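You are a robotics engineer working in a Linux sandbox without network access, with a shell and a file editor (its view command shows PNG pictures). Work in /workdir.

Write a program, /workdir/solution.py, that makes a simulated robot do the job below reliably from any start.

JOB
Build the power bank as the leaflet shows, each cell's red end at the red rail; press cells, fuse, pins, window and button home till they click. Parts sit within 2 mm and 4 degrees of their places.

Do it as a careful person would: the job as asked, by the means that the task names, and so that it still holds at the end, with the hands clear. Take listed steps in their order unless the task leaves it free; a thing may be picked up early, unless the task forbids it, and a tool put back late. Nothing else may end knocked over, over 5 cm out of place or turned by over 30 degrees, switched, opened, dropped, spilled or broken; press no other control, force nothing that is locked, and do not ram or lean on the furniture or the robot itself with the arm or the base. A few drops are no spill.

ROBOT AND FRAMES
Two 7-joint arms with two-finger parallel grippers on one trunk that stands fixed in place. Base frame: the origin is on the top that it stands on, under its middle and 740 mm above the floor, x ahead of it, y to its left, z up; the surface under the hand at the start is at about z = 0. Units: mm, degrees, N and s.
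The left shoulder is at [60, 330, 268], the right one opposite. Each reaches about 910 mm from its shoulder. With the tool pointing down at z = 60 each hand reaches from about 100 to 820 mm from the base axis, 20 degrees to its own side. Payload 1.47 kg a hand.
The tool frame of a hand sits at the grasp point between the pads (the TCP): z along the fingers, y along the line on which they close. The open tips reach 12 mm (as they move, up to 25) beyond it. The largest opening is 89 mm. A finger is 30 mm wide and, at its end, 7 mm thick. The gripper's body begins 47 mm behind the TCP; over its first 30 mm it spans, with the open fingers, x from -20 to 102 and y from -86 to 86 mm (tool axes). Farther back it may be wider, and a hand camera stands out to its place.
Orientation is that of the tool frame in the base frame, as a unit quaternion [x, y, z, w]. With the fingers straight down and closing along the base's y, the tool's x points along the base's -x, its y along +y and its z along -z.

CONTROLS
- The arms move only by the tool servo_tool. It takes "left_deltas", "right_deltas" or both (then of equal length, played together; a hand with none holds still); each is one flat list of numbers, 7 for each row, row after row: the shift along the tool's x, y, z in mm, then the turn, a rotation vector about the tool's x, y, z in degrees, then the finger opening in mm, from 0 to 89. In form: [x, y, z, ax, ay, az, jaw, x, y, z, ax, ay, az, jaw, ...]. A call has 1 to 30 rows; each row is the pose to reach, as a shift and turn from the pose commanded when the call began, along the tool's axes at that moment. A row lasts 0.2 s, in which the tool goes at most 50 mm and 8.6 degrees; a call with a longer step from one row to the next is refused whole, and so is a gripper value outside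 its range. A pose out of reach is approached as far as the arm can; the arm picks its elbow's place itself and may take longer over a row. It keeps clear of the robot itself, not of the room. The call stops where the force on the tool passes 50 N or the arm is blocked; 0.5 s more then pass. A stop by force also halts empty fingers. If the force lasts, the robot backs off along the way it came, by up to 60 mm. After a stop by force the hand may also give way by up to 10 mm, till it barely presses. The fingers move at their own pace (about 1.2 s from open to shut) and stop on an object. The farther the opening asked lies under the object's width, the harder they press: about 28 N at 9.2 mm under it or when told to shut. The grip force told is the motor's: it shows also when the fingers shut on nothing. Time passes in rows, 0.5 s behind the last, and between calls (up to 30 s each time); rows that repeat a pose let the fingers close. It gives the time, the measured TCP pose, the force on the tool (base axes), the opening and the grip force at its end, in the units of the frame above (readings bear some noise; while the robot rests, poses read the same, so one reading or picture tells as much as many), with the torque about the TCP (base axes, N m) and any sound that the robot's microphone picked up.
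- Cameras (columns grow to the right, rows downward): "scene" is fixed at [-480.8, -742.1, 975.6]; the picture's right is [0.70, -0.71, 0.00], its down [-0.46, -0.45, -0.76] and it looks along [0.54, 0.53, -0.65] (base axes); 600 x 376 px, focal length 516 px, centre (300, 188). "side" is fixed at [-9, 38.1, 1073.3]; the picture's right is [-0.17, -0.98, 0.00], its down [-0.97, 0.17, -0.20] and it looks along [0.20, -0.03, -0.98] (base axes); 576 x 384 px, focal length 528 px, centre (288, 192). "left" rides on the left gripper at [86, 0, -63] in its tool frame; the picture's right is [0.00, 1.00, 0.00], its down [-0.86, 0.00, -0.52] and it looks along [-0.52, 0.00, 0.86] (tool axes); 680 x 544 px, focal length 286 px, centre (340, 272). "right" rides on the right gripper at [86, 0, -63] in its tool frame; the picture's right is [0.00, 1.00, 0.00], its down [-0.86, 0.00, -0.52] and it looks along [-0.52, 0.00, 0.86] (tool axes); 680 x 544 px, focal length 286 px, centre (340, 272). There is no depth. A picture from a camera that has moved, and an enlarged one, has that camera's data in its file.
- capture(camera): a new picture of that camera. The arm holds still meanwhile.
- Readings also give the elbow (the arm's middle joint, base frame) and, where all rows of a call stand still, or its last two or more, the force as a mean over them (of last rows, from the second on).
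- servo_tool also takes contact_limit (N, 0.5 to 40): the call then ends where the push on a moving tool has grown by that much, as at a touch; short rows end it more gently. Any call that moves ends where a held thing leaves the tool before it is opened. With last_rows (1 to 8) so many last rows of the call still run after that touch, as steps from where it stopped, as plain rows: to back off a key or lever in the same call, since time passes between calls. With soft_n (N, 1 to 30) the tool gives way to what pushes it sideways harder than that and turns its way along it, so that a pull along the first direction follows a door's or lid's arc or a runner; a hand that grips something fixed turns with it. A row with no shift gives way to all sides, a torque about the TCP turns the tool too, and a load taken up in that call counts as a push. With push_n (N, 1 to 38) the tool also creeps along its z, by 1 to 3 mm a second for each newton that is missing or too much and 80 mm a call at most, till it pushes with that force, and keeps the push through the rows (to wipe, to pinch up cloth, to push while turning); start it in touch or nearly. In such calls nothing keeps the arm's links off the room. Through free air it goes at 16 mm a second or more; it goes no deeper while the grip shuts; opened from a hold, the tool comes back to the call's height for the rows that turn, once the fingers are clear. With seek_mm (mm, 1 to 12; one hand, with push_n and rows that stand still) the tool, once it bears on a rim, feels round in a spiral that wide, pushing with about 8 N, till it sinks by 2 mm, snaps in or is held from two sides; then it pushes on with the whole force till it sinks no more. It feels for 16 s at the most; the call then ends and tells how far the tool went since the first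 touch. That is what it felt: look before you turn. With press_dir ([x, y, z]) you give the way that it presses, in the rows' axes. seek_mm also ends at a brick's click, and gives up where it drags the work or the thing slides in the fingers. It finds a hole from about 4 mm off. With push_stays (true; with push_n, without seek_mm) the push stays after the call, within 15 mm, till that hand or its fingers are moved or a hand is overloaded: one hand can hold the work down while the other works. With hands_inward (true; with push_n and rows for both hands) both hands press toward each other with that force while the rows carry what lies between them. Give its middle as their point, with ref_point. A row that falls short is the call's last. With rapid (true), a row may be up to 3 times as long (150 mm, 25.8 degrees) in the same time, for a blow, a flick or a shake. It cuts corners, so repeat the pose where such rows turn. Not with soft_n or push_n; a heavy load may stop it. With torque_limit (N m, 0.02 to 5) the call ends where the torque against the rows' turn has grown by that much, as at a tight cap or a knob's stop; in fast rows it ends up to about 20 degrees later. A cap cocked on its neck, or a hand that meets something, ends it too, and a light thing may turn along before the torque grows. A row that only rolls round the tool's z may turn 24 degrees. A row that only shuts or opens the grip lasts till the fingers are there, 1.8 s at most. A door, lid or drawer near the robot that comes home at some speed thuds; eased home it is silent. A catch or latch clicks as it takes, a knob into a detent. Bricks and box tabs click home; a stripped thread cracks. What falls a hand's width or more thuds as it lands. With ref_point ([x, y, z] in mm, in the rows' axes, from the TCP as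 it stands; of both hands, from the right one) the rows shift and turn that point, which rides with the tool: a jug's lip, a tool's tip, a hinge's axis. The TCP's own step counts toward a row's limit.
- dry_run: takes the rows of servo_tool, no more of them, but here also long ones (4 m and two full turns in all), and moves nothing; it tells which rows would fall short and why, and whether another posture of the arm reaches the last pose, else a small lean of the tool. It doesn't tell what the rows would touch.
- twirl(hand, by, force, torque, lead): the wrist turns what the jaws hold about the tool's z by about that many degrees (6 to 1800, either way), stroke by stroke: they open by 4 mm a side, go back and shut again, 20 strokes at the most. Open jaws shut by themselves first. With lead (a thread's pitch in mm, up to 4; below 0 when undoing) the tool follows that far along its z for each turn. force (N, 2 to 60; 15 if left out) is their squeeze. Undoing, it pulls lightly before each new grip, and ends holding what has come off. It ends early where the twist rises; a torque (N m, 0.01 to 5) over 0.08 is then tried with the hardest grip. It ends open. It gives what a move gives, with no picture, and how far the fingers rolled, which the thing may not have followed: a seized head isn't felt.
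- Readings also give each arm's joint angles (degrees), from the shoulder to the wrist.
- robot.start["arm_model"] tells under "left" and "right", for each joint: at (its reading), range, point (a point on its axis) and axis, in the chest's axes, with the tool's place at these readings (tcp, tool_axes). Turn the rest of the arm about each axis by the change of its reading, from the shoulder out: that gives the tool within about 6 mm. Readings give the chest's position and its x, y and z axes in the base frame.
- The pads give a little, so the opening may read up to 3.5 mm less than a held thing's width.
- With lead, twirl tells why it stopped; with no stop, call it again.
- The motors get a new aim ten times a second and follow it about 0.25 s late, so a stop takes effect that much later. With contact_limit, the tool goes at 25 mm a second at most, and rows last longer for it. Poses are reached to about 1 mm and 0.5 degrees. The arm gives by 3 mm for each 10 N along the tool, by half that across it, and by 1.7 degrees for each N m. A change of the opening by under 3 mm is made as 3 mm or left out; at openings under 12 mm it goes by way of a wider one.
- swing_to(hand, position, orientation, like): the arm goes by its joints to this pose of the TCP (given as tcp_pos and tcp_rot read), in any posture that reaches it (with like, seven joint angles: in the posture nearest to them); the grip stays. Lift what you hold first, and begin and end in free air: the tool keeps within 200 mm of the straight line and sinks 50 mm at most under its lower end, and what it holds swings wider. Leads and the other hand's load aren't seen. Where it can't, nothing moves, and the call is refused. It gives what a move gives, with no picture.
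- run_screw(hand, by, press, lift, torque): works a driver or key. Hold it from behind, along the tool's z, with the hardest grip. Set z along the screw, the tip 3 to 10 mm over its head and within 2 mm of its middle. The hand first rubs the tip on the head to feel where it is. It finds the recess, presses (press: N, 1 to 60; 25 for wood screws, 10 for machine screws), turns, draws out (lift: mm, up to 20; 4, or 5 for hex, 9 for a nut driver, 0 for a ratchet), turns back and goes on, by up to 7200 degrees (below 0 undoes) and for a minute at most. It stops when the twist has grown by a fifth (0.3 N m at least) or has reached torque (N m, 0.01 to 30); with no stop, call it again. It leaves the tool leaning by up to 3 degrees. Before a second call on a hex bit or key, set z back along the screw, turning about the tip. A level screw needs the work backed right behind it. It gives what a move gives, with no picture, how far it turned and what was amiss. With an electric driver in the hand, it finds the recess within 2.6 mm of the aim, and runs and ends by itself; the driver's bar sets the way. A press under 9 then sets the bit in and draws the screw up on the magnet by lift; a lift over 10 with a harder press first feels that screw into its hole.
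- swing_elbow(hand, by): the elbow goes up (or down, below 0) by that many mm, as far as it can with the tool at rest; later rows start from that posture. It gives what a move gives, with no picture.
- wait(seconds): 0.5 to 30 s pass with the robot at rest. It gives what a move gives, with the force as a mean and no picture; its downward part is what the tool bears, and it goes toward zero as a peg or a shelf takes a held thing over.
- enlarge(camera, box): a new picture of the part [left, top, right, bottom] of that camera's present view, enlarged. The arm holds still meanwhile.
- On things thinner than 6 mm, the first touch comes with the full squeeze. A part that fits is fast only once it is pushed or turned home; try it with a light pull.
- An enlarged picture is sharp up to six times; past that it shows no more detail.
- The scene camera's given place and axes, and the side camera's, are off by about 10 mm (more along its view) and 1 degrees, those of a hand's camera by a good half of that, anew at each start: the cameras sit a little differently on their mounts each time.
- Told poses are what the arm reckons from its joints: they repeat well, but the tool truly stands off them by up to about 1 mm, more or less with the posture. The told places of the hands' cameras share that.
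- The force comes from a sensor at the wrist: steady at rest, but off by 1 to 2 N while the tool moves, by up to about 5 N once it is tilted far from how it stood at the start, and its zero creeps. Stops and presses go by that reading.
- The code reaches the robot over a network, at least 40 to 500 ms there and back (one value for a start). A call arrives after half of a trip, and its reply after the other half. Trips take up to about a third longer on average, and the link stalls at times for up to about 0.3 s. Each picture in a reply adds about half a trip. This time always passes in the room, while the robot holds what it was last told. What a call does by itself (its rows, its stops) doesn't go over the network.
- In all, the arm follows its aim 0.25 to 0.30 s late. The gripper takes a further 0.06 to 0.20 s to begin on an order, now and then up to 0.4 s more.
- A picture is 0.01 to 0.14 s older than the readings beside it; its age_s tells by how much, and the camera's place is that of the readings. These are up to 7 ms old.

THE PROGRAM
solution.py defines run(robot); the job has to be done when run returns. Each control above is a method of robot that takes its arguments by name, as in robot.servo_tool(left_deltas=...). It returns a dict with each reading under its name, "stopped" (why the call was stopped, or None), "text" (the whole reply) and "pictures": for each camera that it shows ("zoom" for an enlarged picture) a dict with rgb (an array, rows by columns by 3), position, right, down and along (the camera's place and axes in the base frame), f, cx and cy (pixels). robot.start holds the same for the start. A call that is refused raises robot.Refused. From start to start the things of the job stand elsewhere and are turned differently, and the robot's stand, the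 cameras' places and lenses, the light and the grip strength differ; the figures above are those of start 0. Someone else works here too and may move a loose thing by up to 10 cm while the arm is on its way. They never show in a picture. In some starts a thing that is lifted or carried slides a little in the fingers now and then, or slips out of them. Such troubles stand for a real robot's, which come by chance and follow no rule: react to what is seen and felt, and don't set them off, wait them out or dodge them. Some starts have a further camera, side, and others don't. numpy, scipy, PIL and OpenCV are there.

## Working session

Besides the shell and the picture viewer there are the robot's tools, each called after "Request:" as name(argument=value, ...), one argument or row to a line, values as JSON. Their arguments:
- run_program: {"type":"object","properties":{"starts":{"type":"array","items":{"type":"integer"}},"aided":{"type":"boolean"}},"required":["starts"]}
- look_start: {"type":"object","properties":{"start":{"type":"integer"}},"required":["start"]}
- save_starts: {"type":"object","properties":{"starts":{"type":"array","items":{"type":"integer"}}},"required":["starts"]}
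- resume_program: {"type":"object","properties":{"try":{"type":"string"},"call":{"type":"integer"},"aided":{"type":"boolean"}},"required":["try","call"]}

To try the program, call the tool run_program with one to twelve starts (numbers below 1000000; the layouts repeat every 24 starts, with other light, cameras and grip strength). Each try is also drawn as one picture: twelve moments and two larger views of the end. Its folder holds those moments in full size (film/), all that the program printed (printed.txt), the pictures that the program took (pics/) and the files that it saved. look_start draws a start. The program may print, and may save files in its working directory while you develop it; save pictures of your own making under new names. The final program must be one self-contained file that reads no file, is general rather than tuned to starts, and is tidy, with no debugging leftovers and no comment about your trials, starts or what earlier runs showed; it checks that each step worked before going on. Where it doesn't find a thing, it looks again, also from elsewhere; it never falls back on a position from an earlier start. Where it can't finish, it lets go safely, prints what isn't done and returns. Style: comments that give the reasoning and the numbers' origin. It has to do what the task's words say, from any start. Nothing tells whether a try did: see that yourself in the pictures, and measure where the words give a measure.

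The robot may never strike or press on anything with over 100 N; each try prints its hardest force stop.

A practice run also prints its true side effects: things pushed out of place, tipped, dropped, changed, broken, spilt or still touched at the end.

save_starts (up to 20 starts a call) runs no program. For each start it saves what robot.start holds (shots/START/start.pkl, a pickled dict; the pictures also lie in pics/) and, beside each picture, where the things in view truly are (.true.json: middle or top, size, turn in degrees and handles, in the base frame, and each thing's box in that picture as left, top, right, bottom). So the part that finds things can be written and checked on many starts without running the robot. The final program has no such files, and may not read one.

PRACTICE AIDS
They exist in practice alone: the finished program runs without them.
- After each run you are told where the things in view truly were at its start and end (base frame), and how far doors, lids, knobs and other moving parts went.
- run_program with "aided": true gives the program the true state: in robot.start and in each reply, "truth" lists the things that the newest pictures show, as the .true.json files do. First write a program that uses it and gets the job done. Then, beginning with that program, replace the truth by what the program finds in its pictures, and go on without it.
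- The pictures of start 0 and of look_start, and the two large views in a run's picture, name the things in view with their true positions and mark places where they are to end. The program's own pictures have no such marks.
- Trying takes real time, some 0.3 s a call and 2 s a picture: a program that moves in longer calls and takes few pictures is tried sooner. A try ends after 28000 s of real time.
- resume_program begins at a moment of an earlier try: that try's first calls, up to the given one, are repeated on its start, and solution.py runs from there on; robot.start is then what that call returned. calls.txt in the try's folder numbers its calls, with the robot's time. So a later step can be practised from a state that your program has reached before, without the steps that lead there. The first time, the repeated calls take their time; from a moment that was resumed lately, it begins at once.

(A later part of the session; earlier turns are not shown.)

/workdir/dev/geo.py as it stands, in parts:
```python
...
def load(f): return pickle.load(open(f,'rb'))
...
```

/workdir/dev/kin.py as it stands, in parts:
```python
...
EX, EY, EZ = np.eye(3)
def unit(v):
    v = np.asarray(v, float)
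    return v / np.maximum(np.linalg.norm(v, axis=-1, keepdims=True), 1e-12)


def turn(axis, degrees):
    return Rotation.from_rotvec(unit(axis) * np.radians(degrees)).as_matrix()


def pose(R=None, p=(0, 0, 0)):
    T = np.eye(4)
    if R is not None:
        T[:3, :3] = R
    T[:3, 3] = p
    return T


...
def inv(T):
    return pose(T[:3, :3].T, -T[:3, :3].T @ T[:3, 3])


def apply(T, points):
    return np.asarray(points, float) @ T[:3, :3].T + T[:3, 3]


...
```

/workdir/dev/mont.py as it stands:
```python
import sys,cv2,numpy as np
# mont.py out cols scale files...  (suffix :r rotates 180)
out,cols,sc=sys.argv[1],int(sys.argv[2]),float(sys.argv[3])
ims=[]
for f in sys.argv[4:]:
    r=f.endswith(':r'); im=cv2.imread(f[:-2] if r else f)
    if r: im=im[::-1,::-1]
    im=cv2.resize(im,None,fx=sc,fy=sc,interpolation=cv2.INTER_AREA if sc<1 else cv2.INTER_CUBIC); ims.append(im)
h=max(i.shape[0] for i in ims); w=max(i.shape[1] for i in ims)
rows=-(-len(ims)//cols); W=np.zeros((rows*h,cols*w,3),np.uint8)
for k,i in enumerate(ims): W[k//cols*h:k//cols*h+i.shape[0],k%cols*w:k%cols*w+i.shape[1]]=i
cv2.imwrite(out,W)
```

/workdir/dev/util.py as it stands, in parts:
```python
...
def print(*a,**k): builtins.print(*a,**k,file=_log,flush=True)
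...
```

Request:
run_program(
  starts=[0,2,3],
  aided=true,
)

```text
start 0: the program ran to its end; ended at 65 s after 63 calls; force stops 0; side effects: none; picture: runs/007_start0/film.png
truly, at the start (base frame, mm): power bank case middle [176.0, -70.0, 13.0], turned 54.0 degrees; socket board middle [267.0, 369.0, 8.0], turned -138.0 degrees; torch module middle [204.0, 199.0, 12.0], turned 125.0 degrees; cell pad middle [224.0, -310.0, 14.0], turned -90.0 degrees; cell pad middle [179.0, -310.0, 14.0], turned -90.0 degrees; power bank lid middle [306.0, -310.0, 18.0], turned -90.0 degrees; flat fuse middle [271.0, 44.0, 3.0], turned 157.0 degrees; round cell middle [222.0, 279.0, 13.0], turned -128.0 degrees; round cell middle [313.0, 239.0, 14.0], turned 90.0 degrees; round cell middle [313.0, 203.0, 14.0], turned -90.0 degrees; round cell middle [313.0, 167.0, 14.0], turned -90.0 degrees; round cell middle [387.0, 154.0, 9.0], turned -1.0 degrees; round cell middle [313.0, 95.0, 14.0], turned -90.0 degrees; corner pin middle [372.0, 375.0, 7.0], turned 74.0 degrees; corner pin middle [140.0, 374.0, 7.0], turned -119.0 degrees; corner pin middle [136.0, 198.0, 7.0], turned 167.0 degrees
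truly, at the end (base frame, mm): power bank case middle [176.0, -70.0, 13.0], turned 54.0 degrees; socket board middle [267.0, 369.0, 8.0], turned -138.0 degrees; torch module middle [204.0, 199.0, 12.0], turned 125.0 degrees; cell pad middle [224.0, -310.0, 14.0], turned -90.0 degrees; cell pad middle [179.0, -310.0, 14.0], turned -90.0 degrees; power bank lid middle [306.0, -310.0, 18.0], turned -90.0 degrees; flat fuse middle [271.0, 44.0, 3.0], turned 157.0 degrees; round cell middle [222.0, 279.0, 13.0], turned -128.0 degrees; round cell middle [313.0, 239.0, 14.0], turned 90.0 degrees; round cell middle [313.0, 203.0, 14.0], turned -90.0 degrees; round cell middle [313.0, 167.0, 14.0], turned -90.0 degrees; round cell middle [387.0, 154.0, 9.0], turned -1.0 degrees; round cell middle [313.0, 95.0, 14.0], turned -90.0 degrees; corner pin middle [372.0, 375.0, 7.0], turned 74.0 degrees; corner pin middle [140.0, 374.0, 7.0], turned -119.0 degrees; corner pin middle [136.0, 198.0, 7.0], turned 167.0 degrees

start 2: the program ran to its end; ended at 88 s after 67 calls; force stops 0; side effects: none; picture: runs/007_start2/film.png
truly, at the start (base frame, mm): power bank case middle [213.0, -70.0, 13.0], turned -90.0 degrees; socket board middle [193.0, 397.0, 8.0], turned -101.0 degrees; torch module middle [238.0, 350.0, 8.0], turned 31.0 degrees; cell pad middle [236.0, -306.0, 14.0], turned -89.0 degrees; cell pad middle [191.0, -307.0, 14.0], turned -89.0 degrees; power bank lid middle [318.0, -304.0, 18.0], turned -89.0 degrees; flat fuse middle [292.0, -56.0, 3.0], turned -19.0 degrees; round cell middle [335.0, 386.0, 9.0], turned 168.0 degrees; round cell middle [313.0, 239.0, 14.0], turned 90.0 degrees; round cell middle [313.0, 203.0,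 14.0], turned -90.0 degrees; round cell middle [313.0, 167.0, 14.0], turned -90.0 degrees; round cell middle [313.0, 131.0, 14.0], turned 90.0 degrees; round cell middle [313.0, 95.0, 14.0], turned -90.0 degrees; corner pin middle [216.0, 305.0, 11.0], turned -89.0 degrees; corner pin middle [187.0, 275.0, 18.0], turned -125.0 degrees; corner pin middle [180.0, 295.0, 11.0], turned 131.0 degrees
truly, at the end (base frame, mm): power bank case middle [213.0, -70.0, 13.0], turned -90.0 degrees; socket board middle [193.0, 397.0, 8.0], turned -101.0 degrees; torch module middle [238.0, 350.0, 8.0], turned 31.0 degrees; cell pad middle [236.0, -306.0, 14.0], turned -89.0 degrees; cell pad middle [191.0, -307.0, 14.0], turned -89.0 degrees; power bank lid middle [318.0, -304.0, 18.0], turned -89.0 degrees; flat fuse middle [292.0, -56.0, 3.0], turned -19.0 degrees; round cell middle [335.0, 386.0, 9.0], turned 168.0 degrees; round cell middle [313.0, 239.0, 14.0], turned 90.0 degrees; round cell middle [313.0, 203.0, 14.0], turned -90.0 degrees; round cell middle [313.0, 167.0, 14.0], turned -90.0 degrees; round cell middle [313.0, 131.0, 14.0], turned 90.0 degrees; round cell middle [313.0, 95.0, 14.0], turned -90.0 degrees; corner pin middle [216.0, 305.0, 11.0], turned -89.0 degrees; corner pin middle [187.0, 275.0, 18.0], turned -125.0 degrees; corner pin middle [180.0, 295.0, 11.0], turned 131.0 degrees

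start 3: the program ran to its end; ended at 73 s after 63 calls; force stops 0; side effects: none; picture: runs/007_start3/film.png
truly, at the start (base frame, mm): power bank case middle [192.0, -67.0, 13.0], turned -105.0 degrees; socket board middle [238.0, 256.0, 12.0], turned 39.0 degrees; torch module middle [178.0, 352.0, 8.0], turned 17.0 degrees; cell pad middle [228.0, -312.0, 14.0], turned -90.0 degrees; cell pad middle [183.0, -312.0, 14.0], turned -90.0 degrees; power bank lid middle [310.0, -312.0, 18.0], turned -90.0 degrees; flat fuse middle [291.0, -34.0, 3.0], turned -92.0 degrees; round cell middle [387.0, 363.0, 9.0], turned -37.0 degrees; round cell middle [275.0, 398.0, 9.0], turned 4.0 degrees; round cell middle [313.0, 203.0, 14.0], turned -90.0 degrees; round cell middle [313.0, 167.0, 14.0], turned -90.0 degrees; round cell middle [313.0, 131.0, 14.0], turned 90.0 degrees; round cell middle [313.0, 95.0, 14.0], turned -90.0 degrees; corner pin middle [227.0, 318.0, 7.0], turned 89.0 degrees; corner pin middle [359.0, 245.0, 11.0], turned 173.0 degrees; corner pin middle [150.0, 297.0, 11.0], turned -52.0 degrees
truly, at the end (base frame, mm): power bank case middle [192.0, -67.0, 13.0], turned -105.0 degrees; socket board middle [238.0, 256.0, 12.0], turned 39.0 degrees; torch module middle [178.0, 352.0, 8.0], turned 17.0 degrees; cell pad middle [228.0, -312.0, 14.0], turned -90.0 degrees; cell pad middle [183.0, -312.0, 14.0], turned -90.0 degrees; power bank lid middle [310.0, -312.0, 18.0], turned -90.0 degrees; flat fuse middle [291.0, -34.0, 3.0], turned -92.0 degrees; round cell middle [387.0, 363.0, 9.0], turned -37.0 degrees; round cell middle [275.0, 398.0, 9.0], turned 4.0 degrees; round cell middle [313.0, 203.0, 14.0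], turned -90.0 degrees; round cell middle [313.0, 167.0, 14.0], turned -90.0 degrees; round cell middle [313.0, 131.0, 14.0], turned 90.0 degrees; round cell middle [313.0, 95.0, 14.0], turned -90.0 degrees; corner pin middle [227.0, 318.0, 7.0], turned 89.0 degrees; corner pin middle [359.0, 245.0, 11.0], turned 173.0 degrees; corner pin middle [150.0, 297.0, 11.0], turned -52.0 degrees
```

```bash
cd /workdir; ls -d runs/*; cd $(ls -d runs/* | tail -3 | head -1); cat log.txt; python3 ../../dev/mont.py /tmp/a.png 3 1 right_f89a.png right_f89b.png right_f89.png right_f40a.png right_f14a.png right_f0a.png
```

```text
runs/003_start0
runs/004_start0
runs/005_start0
runs/006_start1
runs/007_start0
runs/007_start2
runs/007_start3
 2.3 right [330.3, -120.2, 110.3] [79.2, -22.6, -41.3, 157.3, -36.2, 37.7, -112.3] F [-0.1, -0.1, -0.2] gap 88.7 0.0 
 4.3 right [330.3, -120.2, 110.3] [79.2, -22.6, -41.3, 157.3, -36.2, 37.7, -112.3] F [-0.1, -0.1, 0.0] gap 40.0 0.1 
 5.8 right [330.3, -120.2, 110.3] [79.2, -22.6, -41.3, 157.3, -36.2, 37.7, -112.3] F [0.0, -0.2, 0.0] gap 13.9 0.0 
 7.3 right [330.3, -120.2, 110.2] [79.2, -22.6, -41.3, 157.3, -36.2, 37.7, -112.3] F [0.0, -0.2, 0.1] gap 0.0 21.7 
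FAIL 180 30 no way for the right arm
 37.5 left [330.1, 249.7, 109.6] [-64.3, -23.9, 68.0, 145.5, -144.1, -38.8, -23.7] F [-0.1, 0.1, 0.1] gap 88.7 0.2 
 39.5 left [330.1, 249.7, 109.5] [-64.3, -23.9, 68.0, 145.6, -144.1, -38.8, -23.7] F [-0.1, 0.1, 0.0] gap 40.5 0.0 
 41.4 left [330.1, 249.7, 109.5] [-64.3, -23.9, 68.0, 145.6, -144.1, -38.7, -23.7] F [-0.1, -0.2, 0.1] gap 14.5 0.0 
 42.9 left [330.1, 249.7, 109.4] [-64.3, -23.9, 68.0, 145.6, -144.1, -38.7, -23.7] F [-0.1, 0.1, 0.0] gap 0.0 20.7 
FAIL 180 30 no way for the left arm
 65.0 left [299.8, 300.4, 150.1] [-31.2, -53.5, 38.4, 164.4, 33.0, 66.3, 159.3] F [-0.1, 0.1, 0.1] gap 88.4 0.1 
```

View /tmp/a.png

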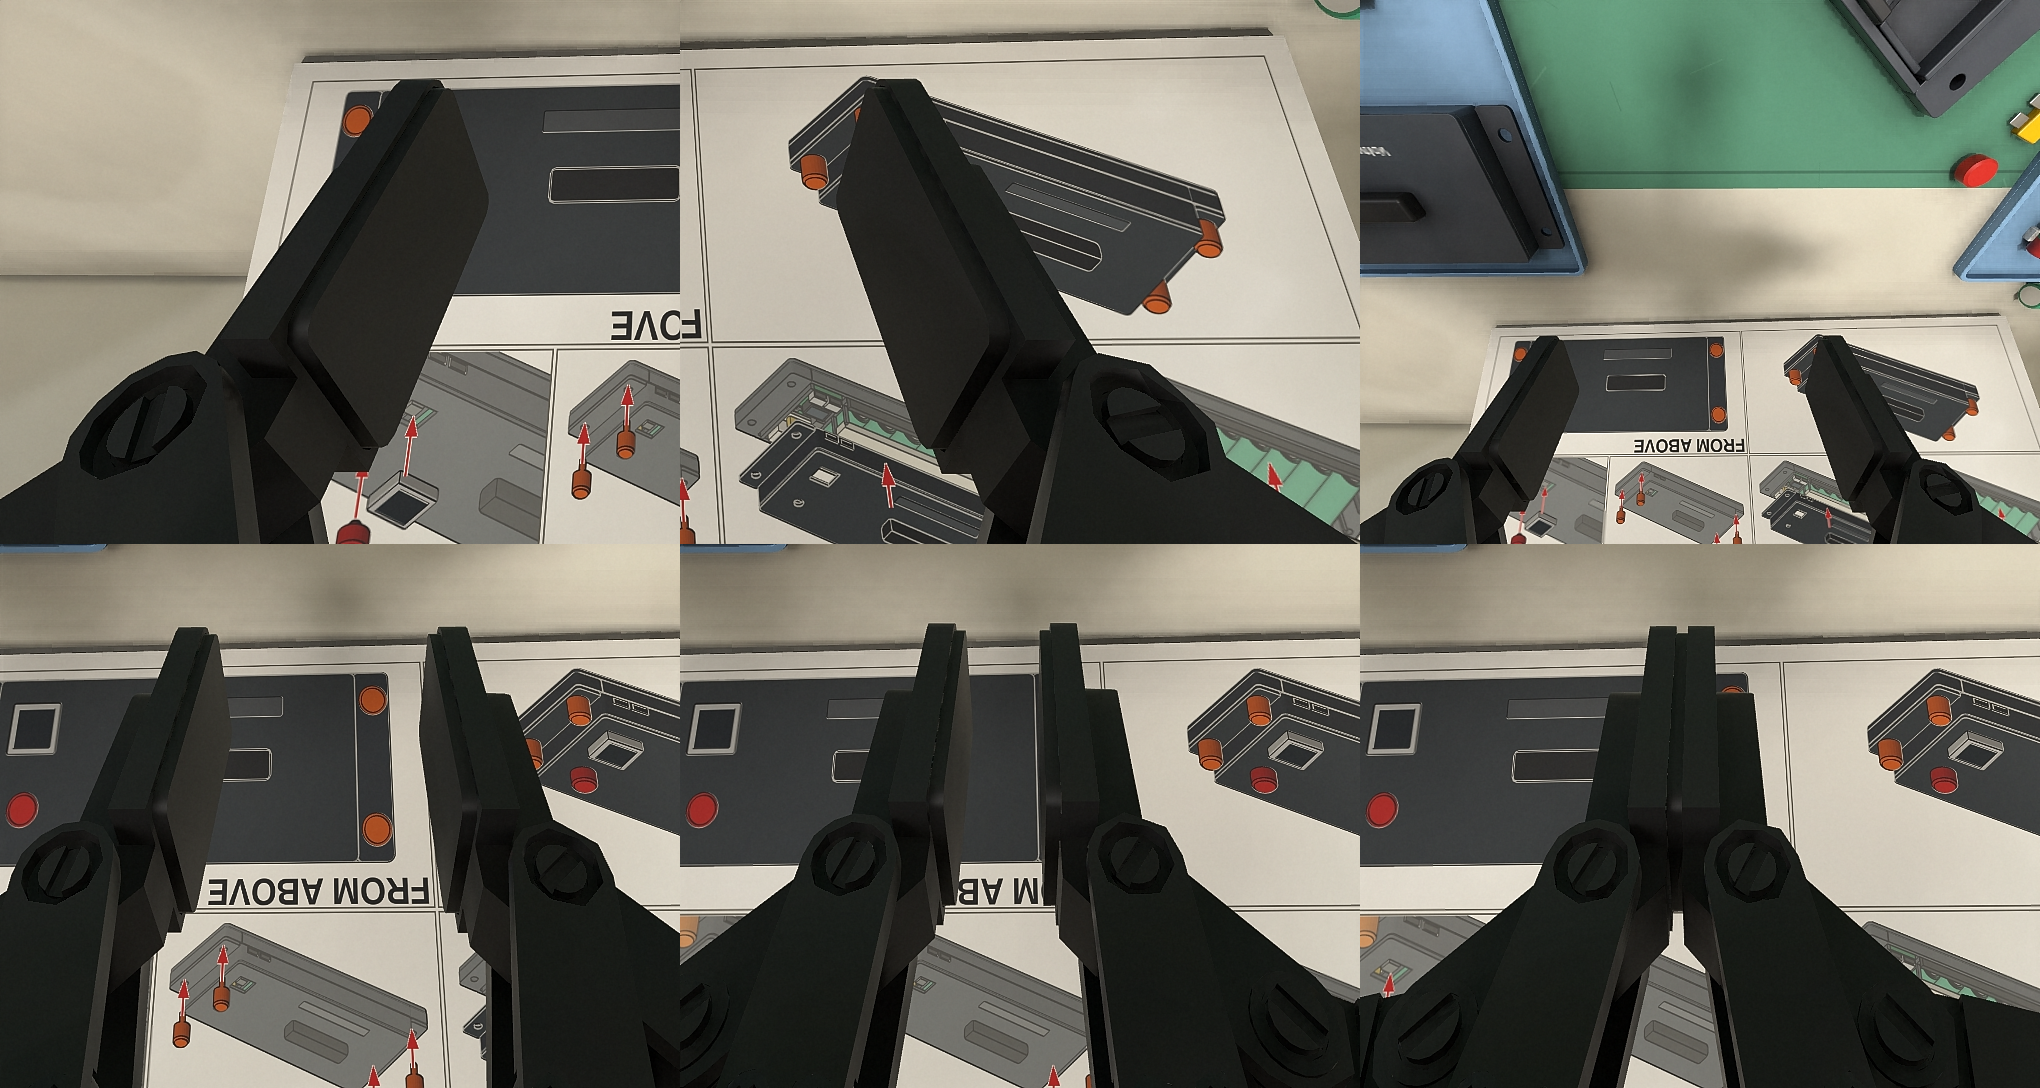

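```bash
cd /workdir/runs/007_start2; python3 ../../dev/mont.py /tmp/a.png 3 1 right_case[0-5].png
```

```text
(no output)
```

View /tmp/a.png

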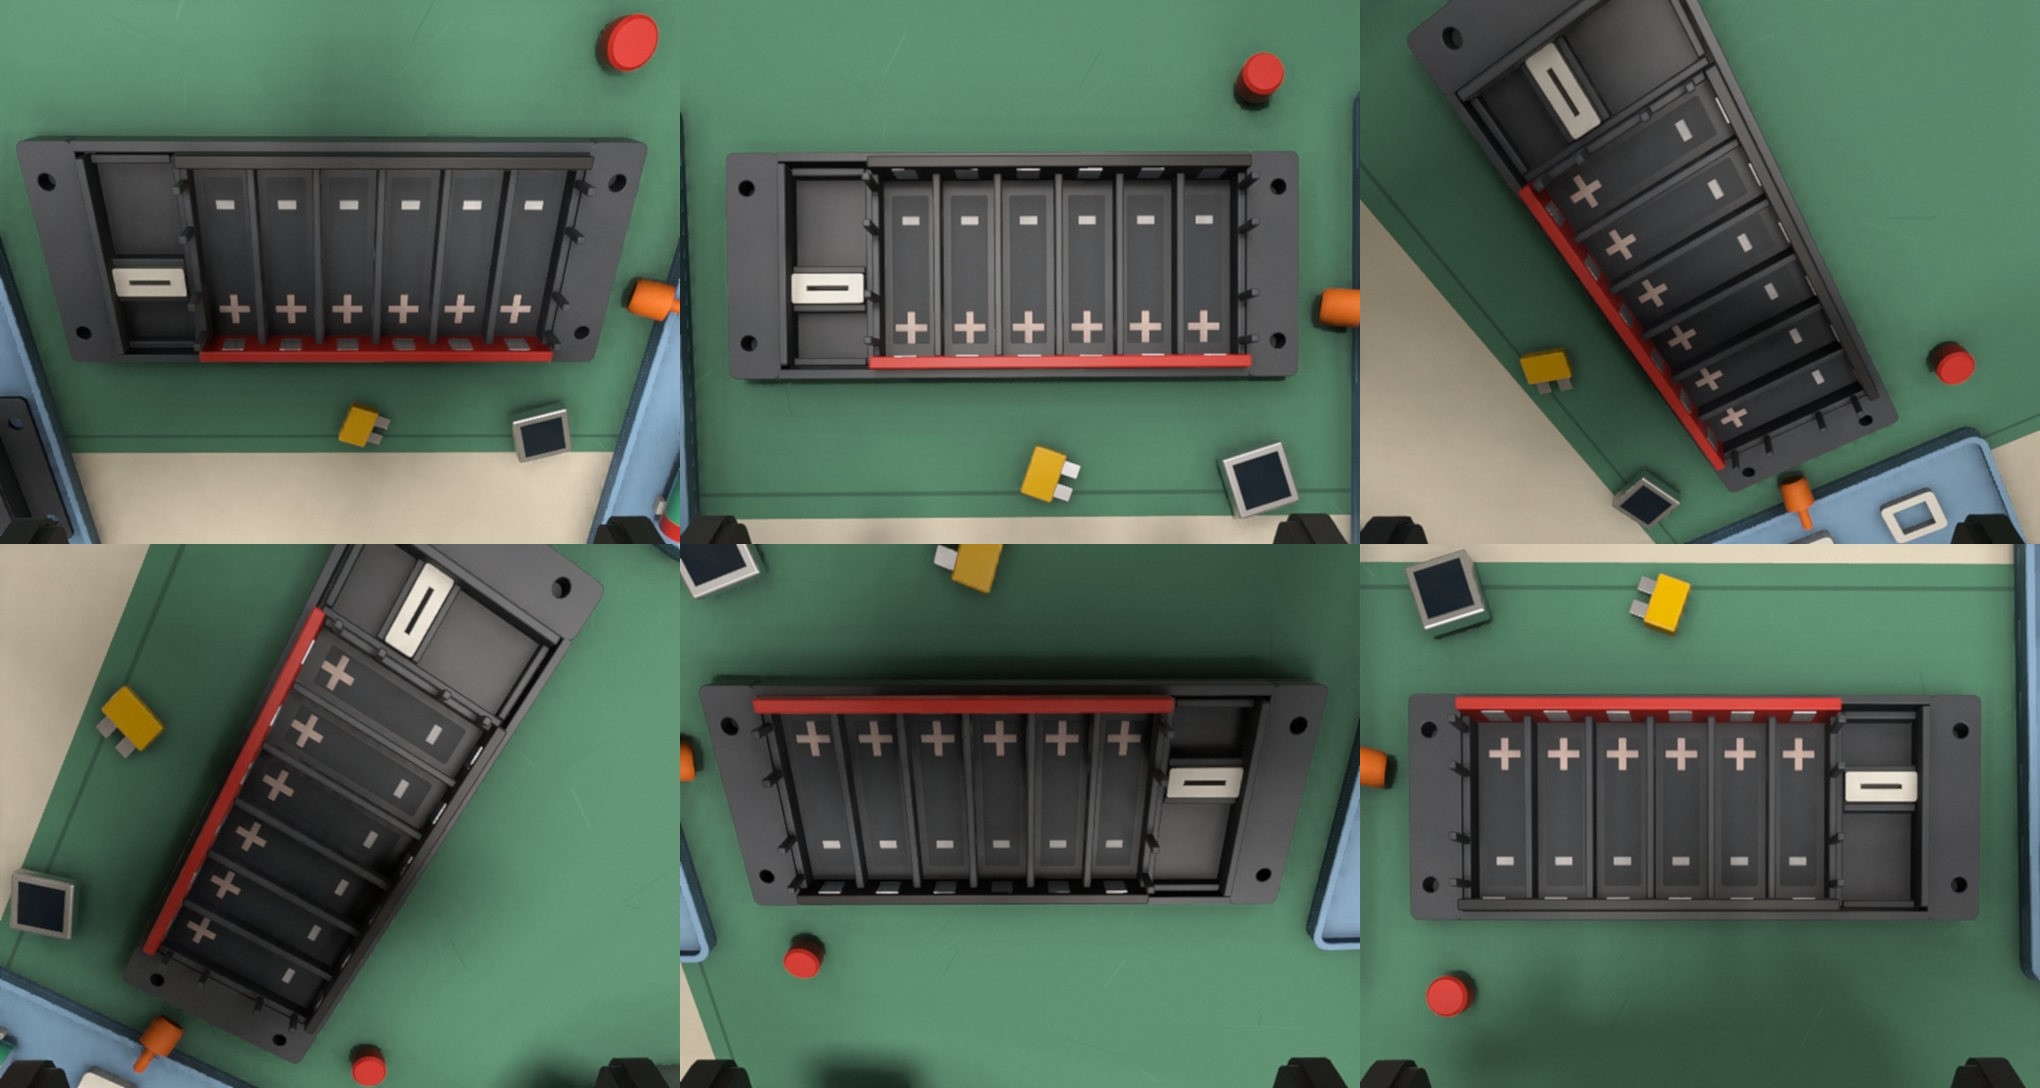

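```bash
cd /workdir; cat > /tmp/t.py <<'E'
import sys,glob; sys.path.insert(0,'dev')
from kin import *; from geo import load
np.set_printoptions(precision=4,suppress=True,linewidth=200)
M=[];F=[]
for s in range(24):
    st=load(f'shots/{s}/start.pkl')
    for h in('left','right'):
        p=st['pictures'][h]; T=pose(Rotation.from_quat(st[h+'_tcp_rot']).as_matrix(),st[h+'_tcp_pos'])
        C=pose(np.array([p['right'],p['down'],p['along']]).T,p['position']); M.append(inv(T)@C); F.append((p['f'],p['cx'],p['cy'],*p['rgb'].shape[:2]))
print(np.mean(M,0),np.std(M,0)); print(sorted(set(F)))
for f in sorted(glob.glob('runs/007_start0/right_f*.pkl')):
    p=load(f); print(f,p['f'],p['cx'],p['cy'],p['rgb'].shape,p['position'],p['age_s'])
print(np.degrees(np.arctan2(-np.mean(M,0)[0,2],np.mean(M,0)[2,2])))
import cv2
ims=[load(f'shots/{s}/start.pkl')['pictures']['left']['rgb'][::2,::2,::-1] for s in range(24)]
cv2.imwrite('/tmp/a.png',np.vstack([np.hstack(ims[k*6:k*6+6]) for k in range(4)]))
E
python3 /tmp/t.py
```

```text
[[ -0.0002  -0.8559  -0.5172  86.2432]
 [  1.      -0.0001  -0.0001  -0.0524]
 [  0.      -0.5172   0.8559 -62.7263]
 [  0.       0.       0.       1.    ]] [[0.0011 0.0005 0.0008 0.7007]
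 [0.     0.0011 0.001  0.523 ]
 [0.001  0.0008 0.0005 0.574 ]
 [0.     0.     0.     0.    ]]
[(286.4, 340.0, 272.0, 544, 680)]
runs/007_start0/right_f0.pkl 286.4 340.0 272.0 (544, 680, 3) [ 234.8 -119.9  157.4] 0.132
runs/007_start0/right_f0a.pkl 572.9 340.0 0.0 (544, 680, 3) [ 234.8 -119.9  157.4] 0.139
runs/007_start0/right_f14.pkl 286.4 340.0 272.0 (544, 680, 3) [ 234.9 -119.9  157.5] 0.134
runs/007_start0/right_f14a.pkl 572.9 340.0 0.0 (544, 680, 3) [ 234.9 -119.9  157.5] 0.141
runs/007_start0/right_f40.pkl 286.4 340.0 272.0 (544, 680, 3) [ 234.8 -119.9  157.5] 0.126
runs/007_start0/right_f40a.pkl 572.9 340.0 0.0 (544, 680, 3) [ 234.9 -119.9  157.5] 0.133
runs/007_start0/right_f89.pkl 286.4 340.0 272.0 (544, 680, 3) [ 234.8 -119.9  157.5] 0.136
runs/007_start0/right_f89a.pkl 638.6 758.0 -62.4 (544, 680, 3) [ 234.8 -119.9  157.5] 0.139
runs/007_start0/right_f89b.pkl 638.6 -78.0 -62.4 (544, 680, 3) [ 234.8 -119.9  157.5] 0.112
31.141538999354623
```

View /tmp/a.png

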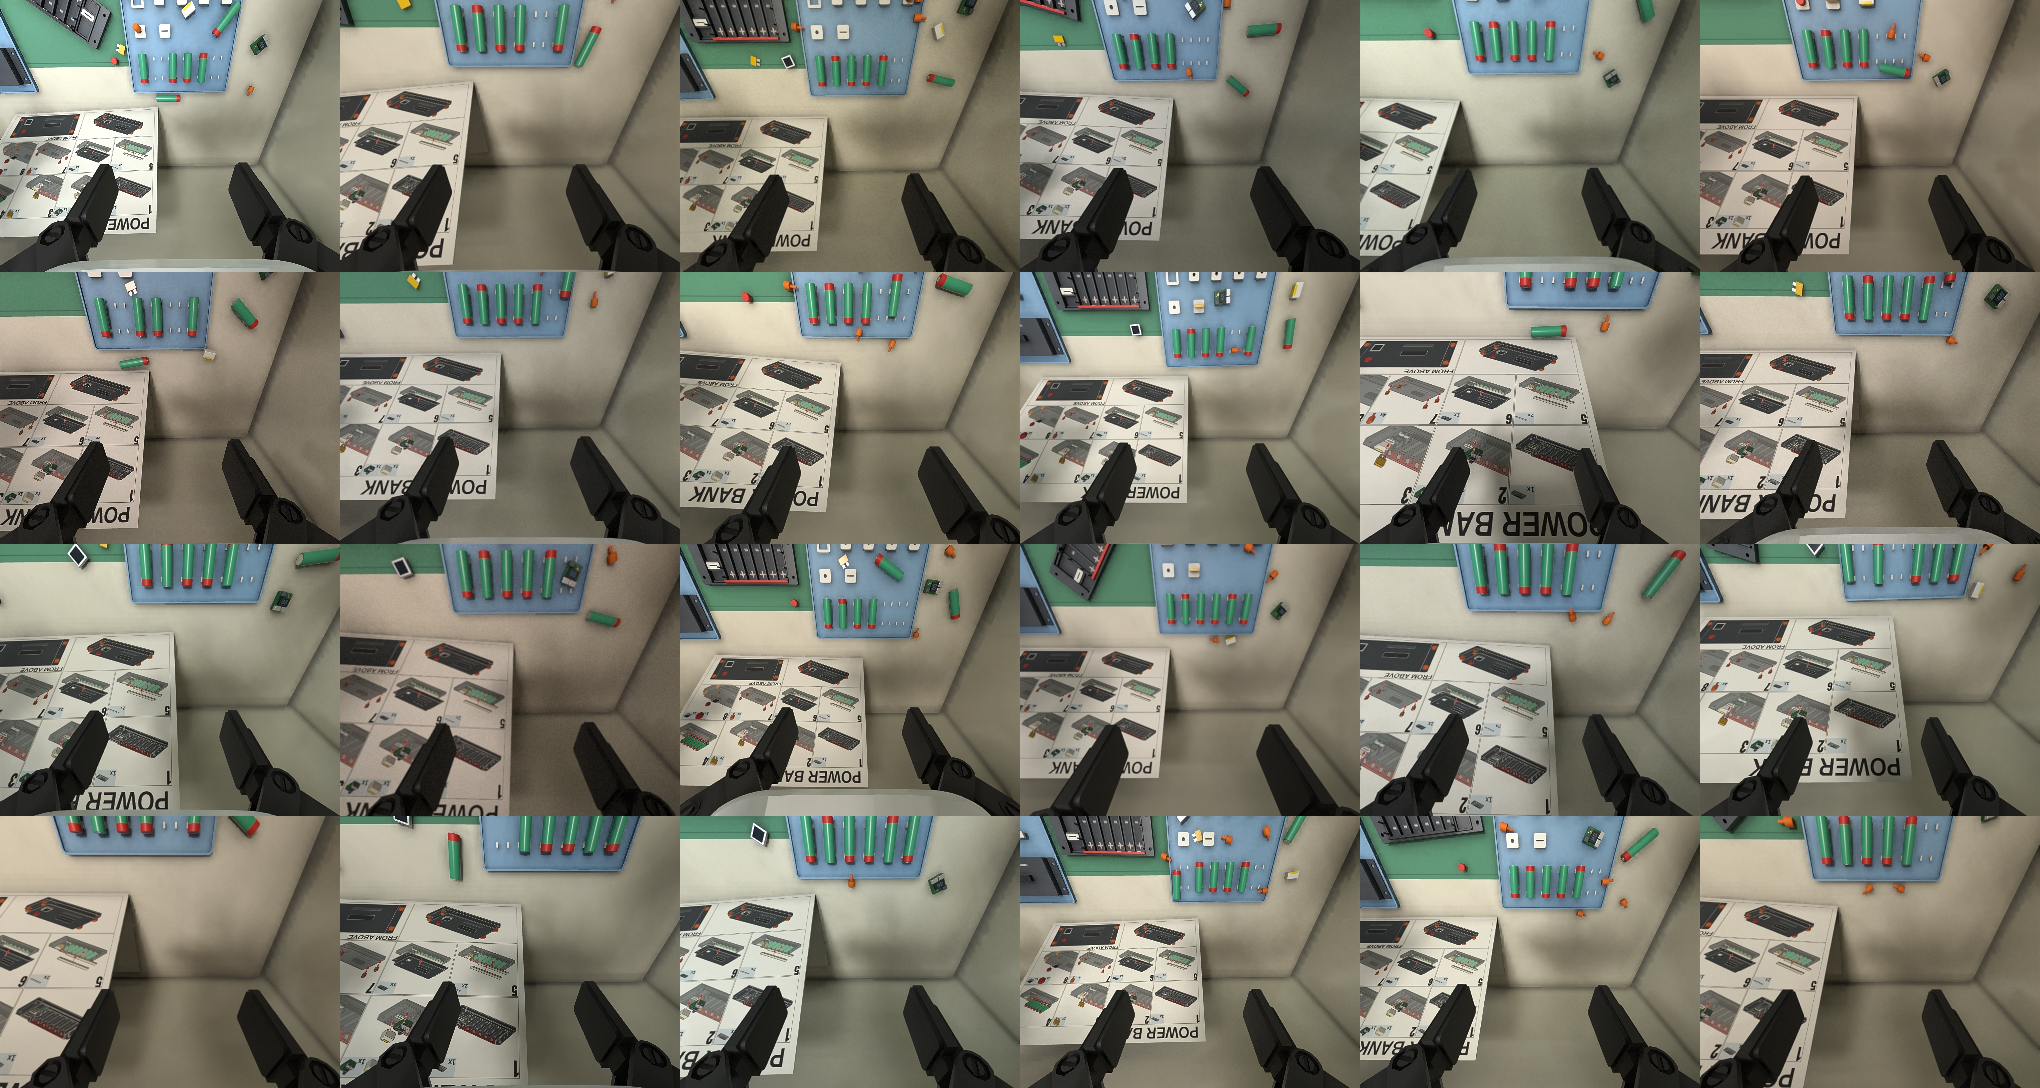

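```bash
cd /workdir; cat > dev/vis.py <<'E'
#IMPORTS
from kin import *
#END
from scipy.spatial import ConvexHull


class Solid:
    """A convex piece of a thing, with its colour. Only pieces with a colour lend their outline to a fit."""

    def __init__(self, points, colour=None, weight=1.0):
        hull = ConvexHull(points)
        self.points, self.colour, self.weight = hull.points[hull.vertices], colour, weight
        _, first, face = np.unique(np.round(hull.equations, 4) + 0.0, axis=0, return_index=True, return_inverse=True)
        self.planes, face = hull.equations[first], face.ravel()
        edges = [(*np.delete(hull.simplices[i], k), face[i], face[j]) for i, around in enumerate(hull.neighbors)
                 for k, j in enumerate(around) if face[i] < face[j]]
        edges = np.array(edges)
        self.ends, self.sides = hull.points[edges[:, :2]], edges[:, 2:]
        self.middle = (self.points.min(0) + self.points.max(0)) / 2
        self.radius = np.linalg.norm(self.points - self.middle, axis=1).max()

    def outline(self, eye, spacing):
        """Points on the outline as seen from the eye, and the edges' directions there."""
        facing = self.planes[:, :3] @ eye + self.planes[:, 3] > 0
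        ends = self.ends[facing[self.sides[:, 0]] != facing[self.sides[:, 1]]]
        way = ends[:, 1] - ends[:, 0]
        reach = np.cumsum(np.linalg.norm(way, axis=1))
        if not len(reach):
            return np.empty((2, 0, 3))
        n = int(np.clip(reach[-1] / spacing, 12, 160))
        at = (np.arange(n) + 0.5) * reach[-1] / n
        k = np.searchsorted(reach, at)
        along = unit(way[k])
        return ends[k, 1] - along * (reach[k] - at)[:, None], along

    def entry(self, eye, rays):
        """How far along each ray (in its lengths) it enters this piece; inf where it passes by."""
        t = np.full(len(rays), np.inf)
        offset = self.middle - eye
        near = offset @ offset - (rays @ offset) ** 2 / np.einsum('ij,ij->i', rays, rays) < self.radius ** 2
        if near.any():
            rate = rays[near] @ self.planes[:, :3].T
            at = -(self.planes[:, :3] @ eye + self.planes[:, 3]) / np.where(np.abs(rate) < 1e-9, 1e-9, rate)
            enter, leave = np.where(rate < 0, at, 0).max(axis=1), np.where(rate >= 0, at, np.inf).min(axis=1)
            t[near] = np.where(enter < leave, enter, np.inf)
        return t


def box(x, y, z, colour=None, bevel=0.0, corner=0.0, weight=1.0):
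    """A box between these bounds; bevel cuts all its edges, corner rounds the upright ones."""
    middle, half = np.mean([x, y, z], axis=1), np.abs(np.diff([x, y, z])[:, 0]) / 2
    signs = np.array([(a, b, c) for a in (-1, 1) for b in (-1, 1) for c in (-1, 1)])
    if corner:
        cuts = [(corner - (corner - b) * np.cos(a), corner - (corner - b) * np.sin(a), bevel - b)
                for a in np.linspace(0, np.pi / 2, 4) for b in {0.0, bevel}]
    else:
        cuts = bevel * (1 - np.eye(3))
    return Solid(np.vstack([middle + signs * (half - cut) for cut in cuts]), colour, weight)


def rod(radius, z, colour=None, bevel=0.0, at=(0, 0), weight=1.0):
    """An upright cylinder."""
    a = np.arange(24) * np.pi / 12
    ring = np.column_stack([np.cos(a), np.sin(a)]) * 1.004          # the polygon's mean radius is then the circle's
    levels = {(radius - bevel, z[0]), (radius, z[0] + bevel), (radius, z[1] - bevel), (radius - bevel, z[1])}
    return Solid(np.vstack([np.column_stack([at + r * ring, np.full(24, h)]) for r, h in levels]), colour, weight)


class Picture:
    """A picture with the true pose of its camera (x right, y down, z along the view) and what hides things in it."""

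    def __init__(self, shot, camera, screens=()):
        self.rgb = shot['rgb']
        self.f, self.centre = shot['f'], np.array([shot['cx'], shot['cy']]) - 0.5     # pixel (0, 0) has its middle at 0.5
        self.T, self.screens = camera, list(screens)
        self.size = np.array(self.rgb.shape[1::-1])
        # the square root evens out the edges in the shade and those in the light
        self.smooth = cv2.GaussianBlur(np.sqrt(self.rgb.astype(np.float32) / 255 + 0.01), (0, 0), 0.7)

    @property
    def eye(self):
        return self.T[:3, 3]

    def project(self, points):
        c = apply(inv(self.T), points)
        return self.centre + self.f * c[..., :2] / np.maximum(c[..., 2:], 1.0)

    def rays(self, pixels):
        d = (np.asarray(pixels, float) - self.centre) / self.f
        return np.concatenate([d, np.ones(d.shape[:-1] + (1,))], axis=-1) @ self.T[:3, :3].T

    def on_level(self, pixels, z):
        d = self.rays(pixels)
        return self.eye + d * ((z - self.eye[2]) / np.minimum(d[..., 2], -1e-6))[..., None]

    def inside(self, pixels, margin=0.0):
        return np.all((pixels >= margin) & (pixels <= self.size - 1 - margin), axis=-1)

    def scale(self, point):
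        """Pixels for a mm at this point."""
        return self.f / max(apply(inv(self.T), point)[2], 1.0)


def sample(image, pixels):
    pixels = pixels.astype(np.float32)
    return cv2.remap(image, pixels[..., 0], pixels[..., 1], cv2.INTER_LINEAR, borderMode=cv2.BORDER_REPLICATE)


def depth_to(things, eye, rays):
    """How far along each ray the nearest of these (solids, pose) lies."""
    t = np.full(len(rays), np.inf)
    for solids, T in things:
        local_eye, local = apply(inv(T), eye), rays @ T[:3, :3]
        for solid in solids:
            t = np.minimum(t, solid.entry(local_eye, local))
    return t


def visible_outline(pic, solids, T, spacing, screens=()):
    """The outline points of a thing at pose T that the picture can show: their places, pixels, outward normals, pieces."""
    eye = apply(inv(T), pic.eye)
    found = [(*s.outline(eye, spacing), k) for k, s in enumerate(solids) if s.colour]
    points, along = (np.vstack([f[i] for f in found]) for i in (0, 1))
    piece = np.concatenate([np.full(len(f[0]), f[2]) for f in found])
    outward = unit(np.cross(along, points - eye))
    outward *= np.sign(np.einsum('ij,ij->i', outward, points - np.array([s.middle for s in solids])[piece]))[:, None]
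    world = apply(T, points)
    pixels = pic.project(world)
    normals = pic.project(apply(T, points + 0.1 * along)) - pixels
    normals = unit(normals[:, ::-1] * (1, -1))
    normals *= np.sign(np.einsum('ij,ij->i', normals, pic.project(apply(T, points + 0.1 * outward)) - pixels))[:, None]
    seen = pic.inside(pixels, 3)
    # a ray that passes just outside the outline must get that far; other things must leave room to both sides
    rays = apply(T, points + 0.15 * outward)[seen] - pic.eye
    reach = 1 - 0.6 / np.linalg.norm(rays, axis=1)
    clear = depth_to([(solids, T)], pic.eye, rays) > reach
    others = [*pic.screens, *screens]
    if others:
        for side in (-0.7, 0.7):
            rays = apply(T, points + side * outward)[seen] - pic.eye
            clear &= depth_to(others, pic.eye, rays) > 1 - 1.5 / np.linalg.norm(rays, axis=1)
    seen[seen] = clear
    return world[seen], pixels[seen], normals[seen], piece[seen]


def find_edges(pic, pixels, normals, reach, inner=None):
    """The best edge along each normal within reach pixels: its offset and its strength.
    inner(pixels) tells how like the piece's own colour the picture is there."""
    n = int(np.ceil(reach)) + 3
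    t = np.arange(-n, n + 1.0)
    line = pixels[:, None] + t[None, :, None] * normals[:, None]
    sideways = normals[:, None, ::-1] * (1, -1)
    profile = sum(sample(pic.smooth, line + k * sideways) for k in (-1.2, 0, 1.2)) / 3
    step = np.zeros(line.shape[:2])
    step[:, 1:-1] = np.linalg.norm(profile[:, 2:] - profile[:, :-2], axis=2)
    merit = np.minimum(step, 0.12) + 0.15 * step
    if inner is not None:
        like = np.pad(inner(line), ((0, 0), (4, 4)), mode='edge')
        before = sum(like[:, k:k + len(t)] for k in (0, 1, 2)) / 3
        after = sum(like[:, k:k + len(t)] for k in (6, 7, 8)) / 3
        merit = merit * (0.1 + before) * (1.3 - after)
    merit *= np.exp(-0.5 * (t / reach) ** 2)
    merit[:, 1:-1] *= (step[:, 1:-1] >= step[:, 2:]) & (step[:, 1:-1] >= step[:, :-2])
    best = np.argmax(merit[:, 2:-2], axis=1) + 2
    rows = np.arange(len(best))
    a, b, c = (step[rows, best + k] for k in (-1, 0, 1))
    offset = t[best] + np.clip(0.5 * (a - c) / np.minimum(a - 2 * b + c, -1e-6), -0.5, 0.5)
    return offset, np.where(merit[rows, best] > 0, b, 0.0)


def moved(T, change):
    """The pose T shifted by change[:3] and turned about its own origin by the rotation vector change[3:], in base axes."""
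    return pose(Rotation.from_rotvec(change[3:]).as_matrix() @ T[:3, :3], T[:3, 3] + change[:3])


def edge_rows(pic, world, normals, origin):
    """How each outline point moves along its normal, in pixels, as the thing shifts and turns about the origin."""
    c = apply(inv(pic.T), world)
    g = np.column_stack([normals, -np.einsum('ij,ij->i', normals, c[:, :2]) / c[:, 2]]) * pic.f / c[:, 2:]
    g = g @ pic.T[:3, :3].T
    return np.hstack([g, np.cross(world - origin, g)])
E
cat > dev/dv.py <<'E'
import sys,glob,pickle
sys.path.insert(0,'/workdir/dev')
from vis import *
np.set_printoptions(precision=2,suppress=True,linewidth=200)
def load(f): return pickle.load(open(f,'rb'))
MOUNT=pose(np.column_stack([EY,turn(EY,-31.14)@-EX,turn(EY,-31.14)@EZ]),(86.2,0,-62.7))
def told(p): return pose(Rotation.from_matrix(np.array([p['right'],p['down'],p['along']]).T).as_matrix(),p['position'])
def tool(p):
    T=told(p)@inv(MOUNT); T[:3,3]=p['T'][:3,3]; return T
def overlay(pic,things,scale=1,col=(255,0,255),spacing=0.7):
    im=cv2.resize(pic.rgb,None,fx=scale,fy=scale,interpolation=cv2.INTER_CUBIC) if scale!=1 else pic.rgb.copy()
    for i,(solids,T) in enumerate(things):
        w,px,n,k=visible_outline(pic,solids,T,spacing,[t for j,t in enumerate(things) if j!=i])
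        for u in (px+0.5)*scale-0.5:
            im[int(round(u[1])),int(round(u[0]))]=col
    return im
def show(ims,cols=3,f='/tmp/a.png'):
    h=max(i.shape[0] for i in ims); w=max(i.shape[1] for i in ims)
    rows=-(-len(ims)//cols); W=np.zeros((rows*h,cols*w,3),np.uint8)
    for k,i in enumerate(ims): W[k//cols*h:k//cols*h+i.shape[0],k%cols*w:k%cols*w+i.shape[1]]=i
    cv2.imwrite(f,W[...,::-1])
E
cat > /tmp/t.py <<'E'
import sys; sys.path.insert(0,'/workdir/dev')
from dv import *
for s in (0,2):
  for h in ('right','left'):
    A=np.array([ (inv(load(f)['T'])@told(load(f)))[:3,3] for f in sorted(glob.glob(f'runs/007_start{s}/{h}_case*.pkl'))]); print(s,h,A.mean(0),A.std(0))
p=load('runs/007_start2/right_case5.pkl'); pic=Picture(p,tool(p)@MOUNT)
C=pose(turn(EZ,-90),(213,-70,0))
for name,uv,z in [('holeA',(69,186),14),('holeB',(70,340),14),('holeC',(600,186),14),('holeD',(599,341),14),('plus0',(145,209),3),('plus5',(438,209),3),('minus0',(145,316),3),('minus5',(437,316),3),('slot',(521,242),14),('c0',(49,151),14),('c1',(619,375),14),('rail0',(96,153),22),('rail1',(481,165),22)]:
    print(name,apply(inv(C),pic.on_level(np.array(uv),z)))
E
python3 /tmp/t.py
```

```text
0 right [ 86.12  -0.03 -63.25] [0.28 0.25 0.14]
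0 left [ 86.16   0.09 -62.12] [0.7  0.93 0.22]
2 right [ 86.26  -0.01 -63.22] [0.28 0.23 0.29]
2 left [ 86.08  -0.05 -62.27] [0.66 0.9  0.4 ]
holeA [-98.64  30.31  14.  ]
holeB [-98.69 -25.68  14.  ]
holeC [94.94 31.   14.  ]
holeD [ 95.27 -25.49  14.  ]
plus0 [-74.66  25.21   3.  ]
plus5 [37.68 25.6   3.  ]
minus0 [-74.85 -15.69   3.  ]
minus5 [ 37.55 -15.36   3.  ]
slot [66.27 10.57 14.  ]
c0 [-105.81   42.92   14.  ]
c1 [102.79 -37.95  14.  ]
rail0 [-85.45  39.23  22.  ]
rail1 [49.49 35.56 22.  ]
```

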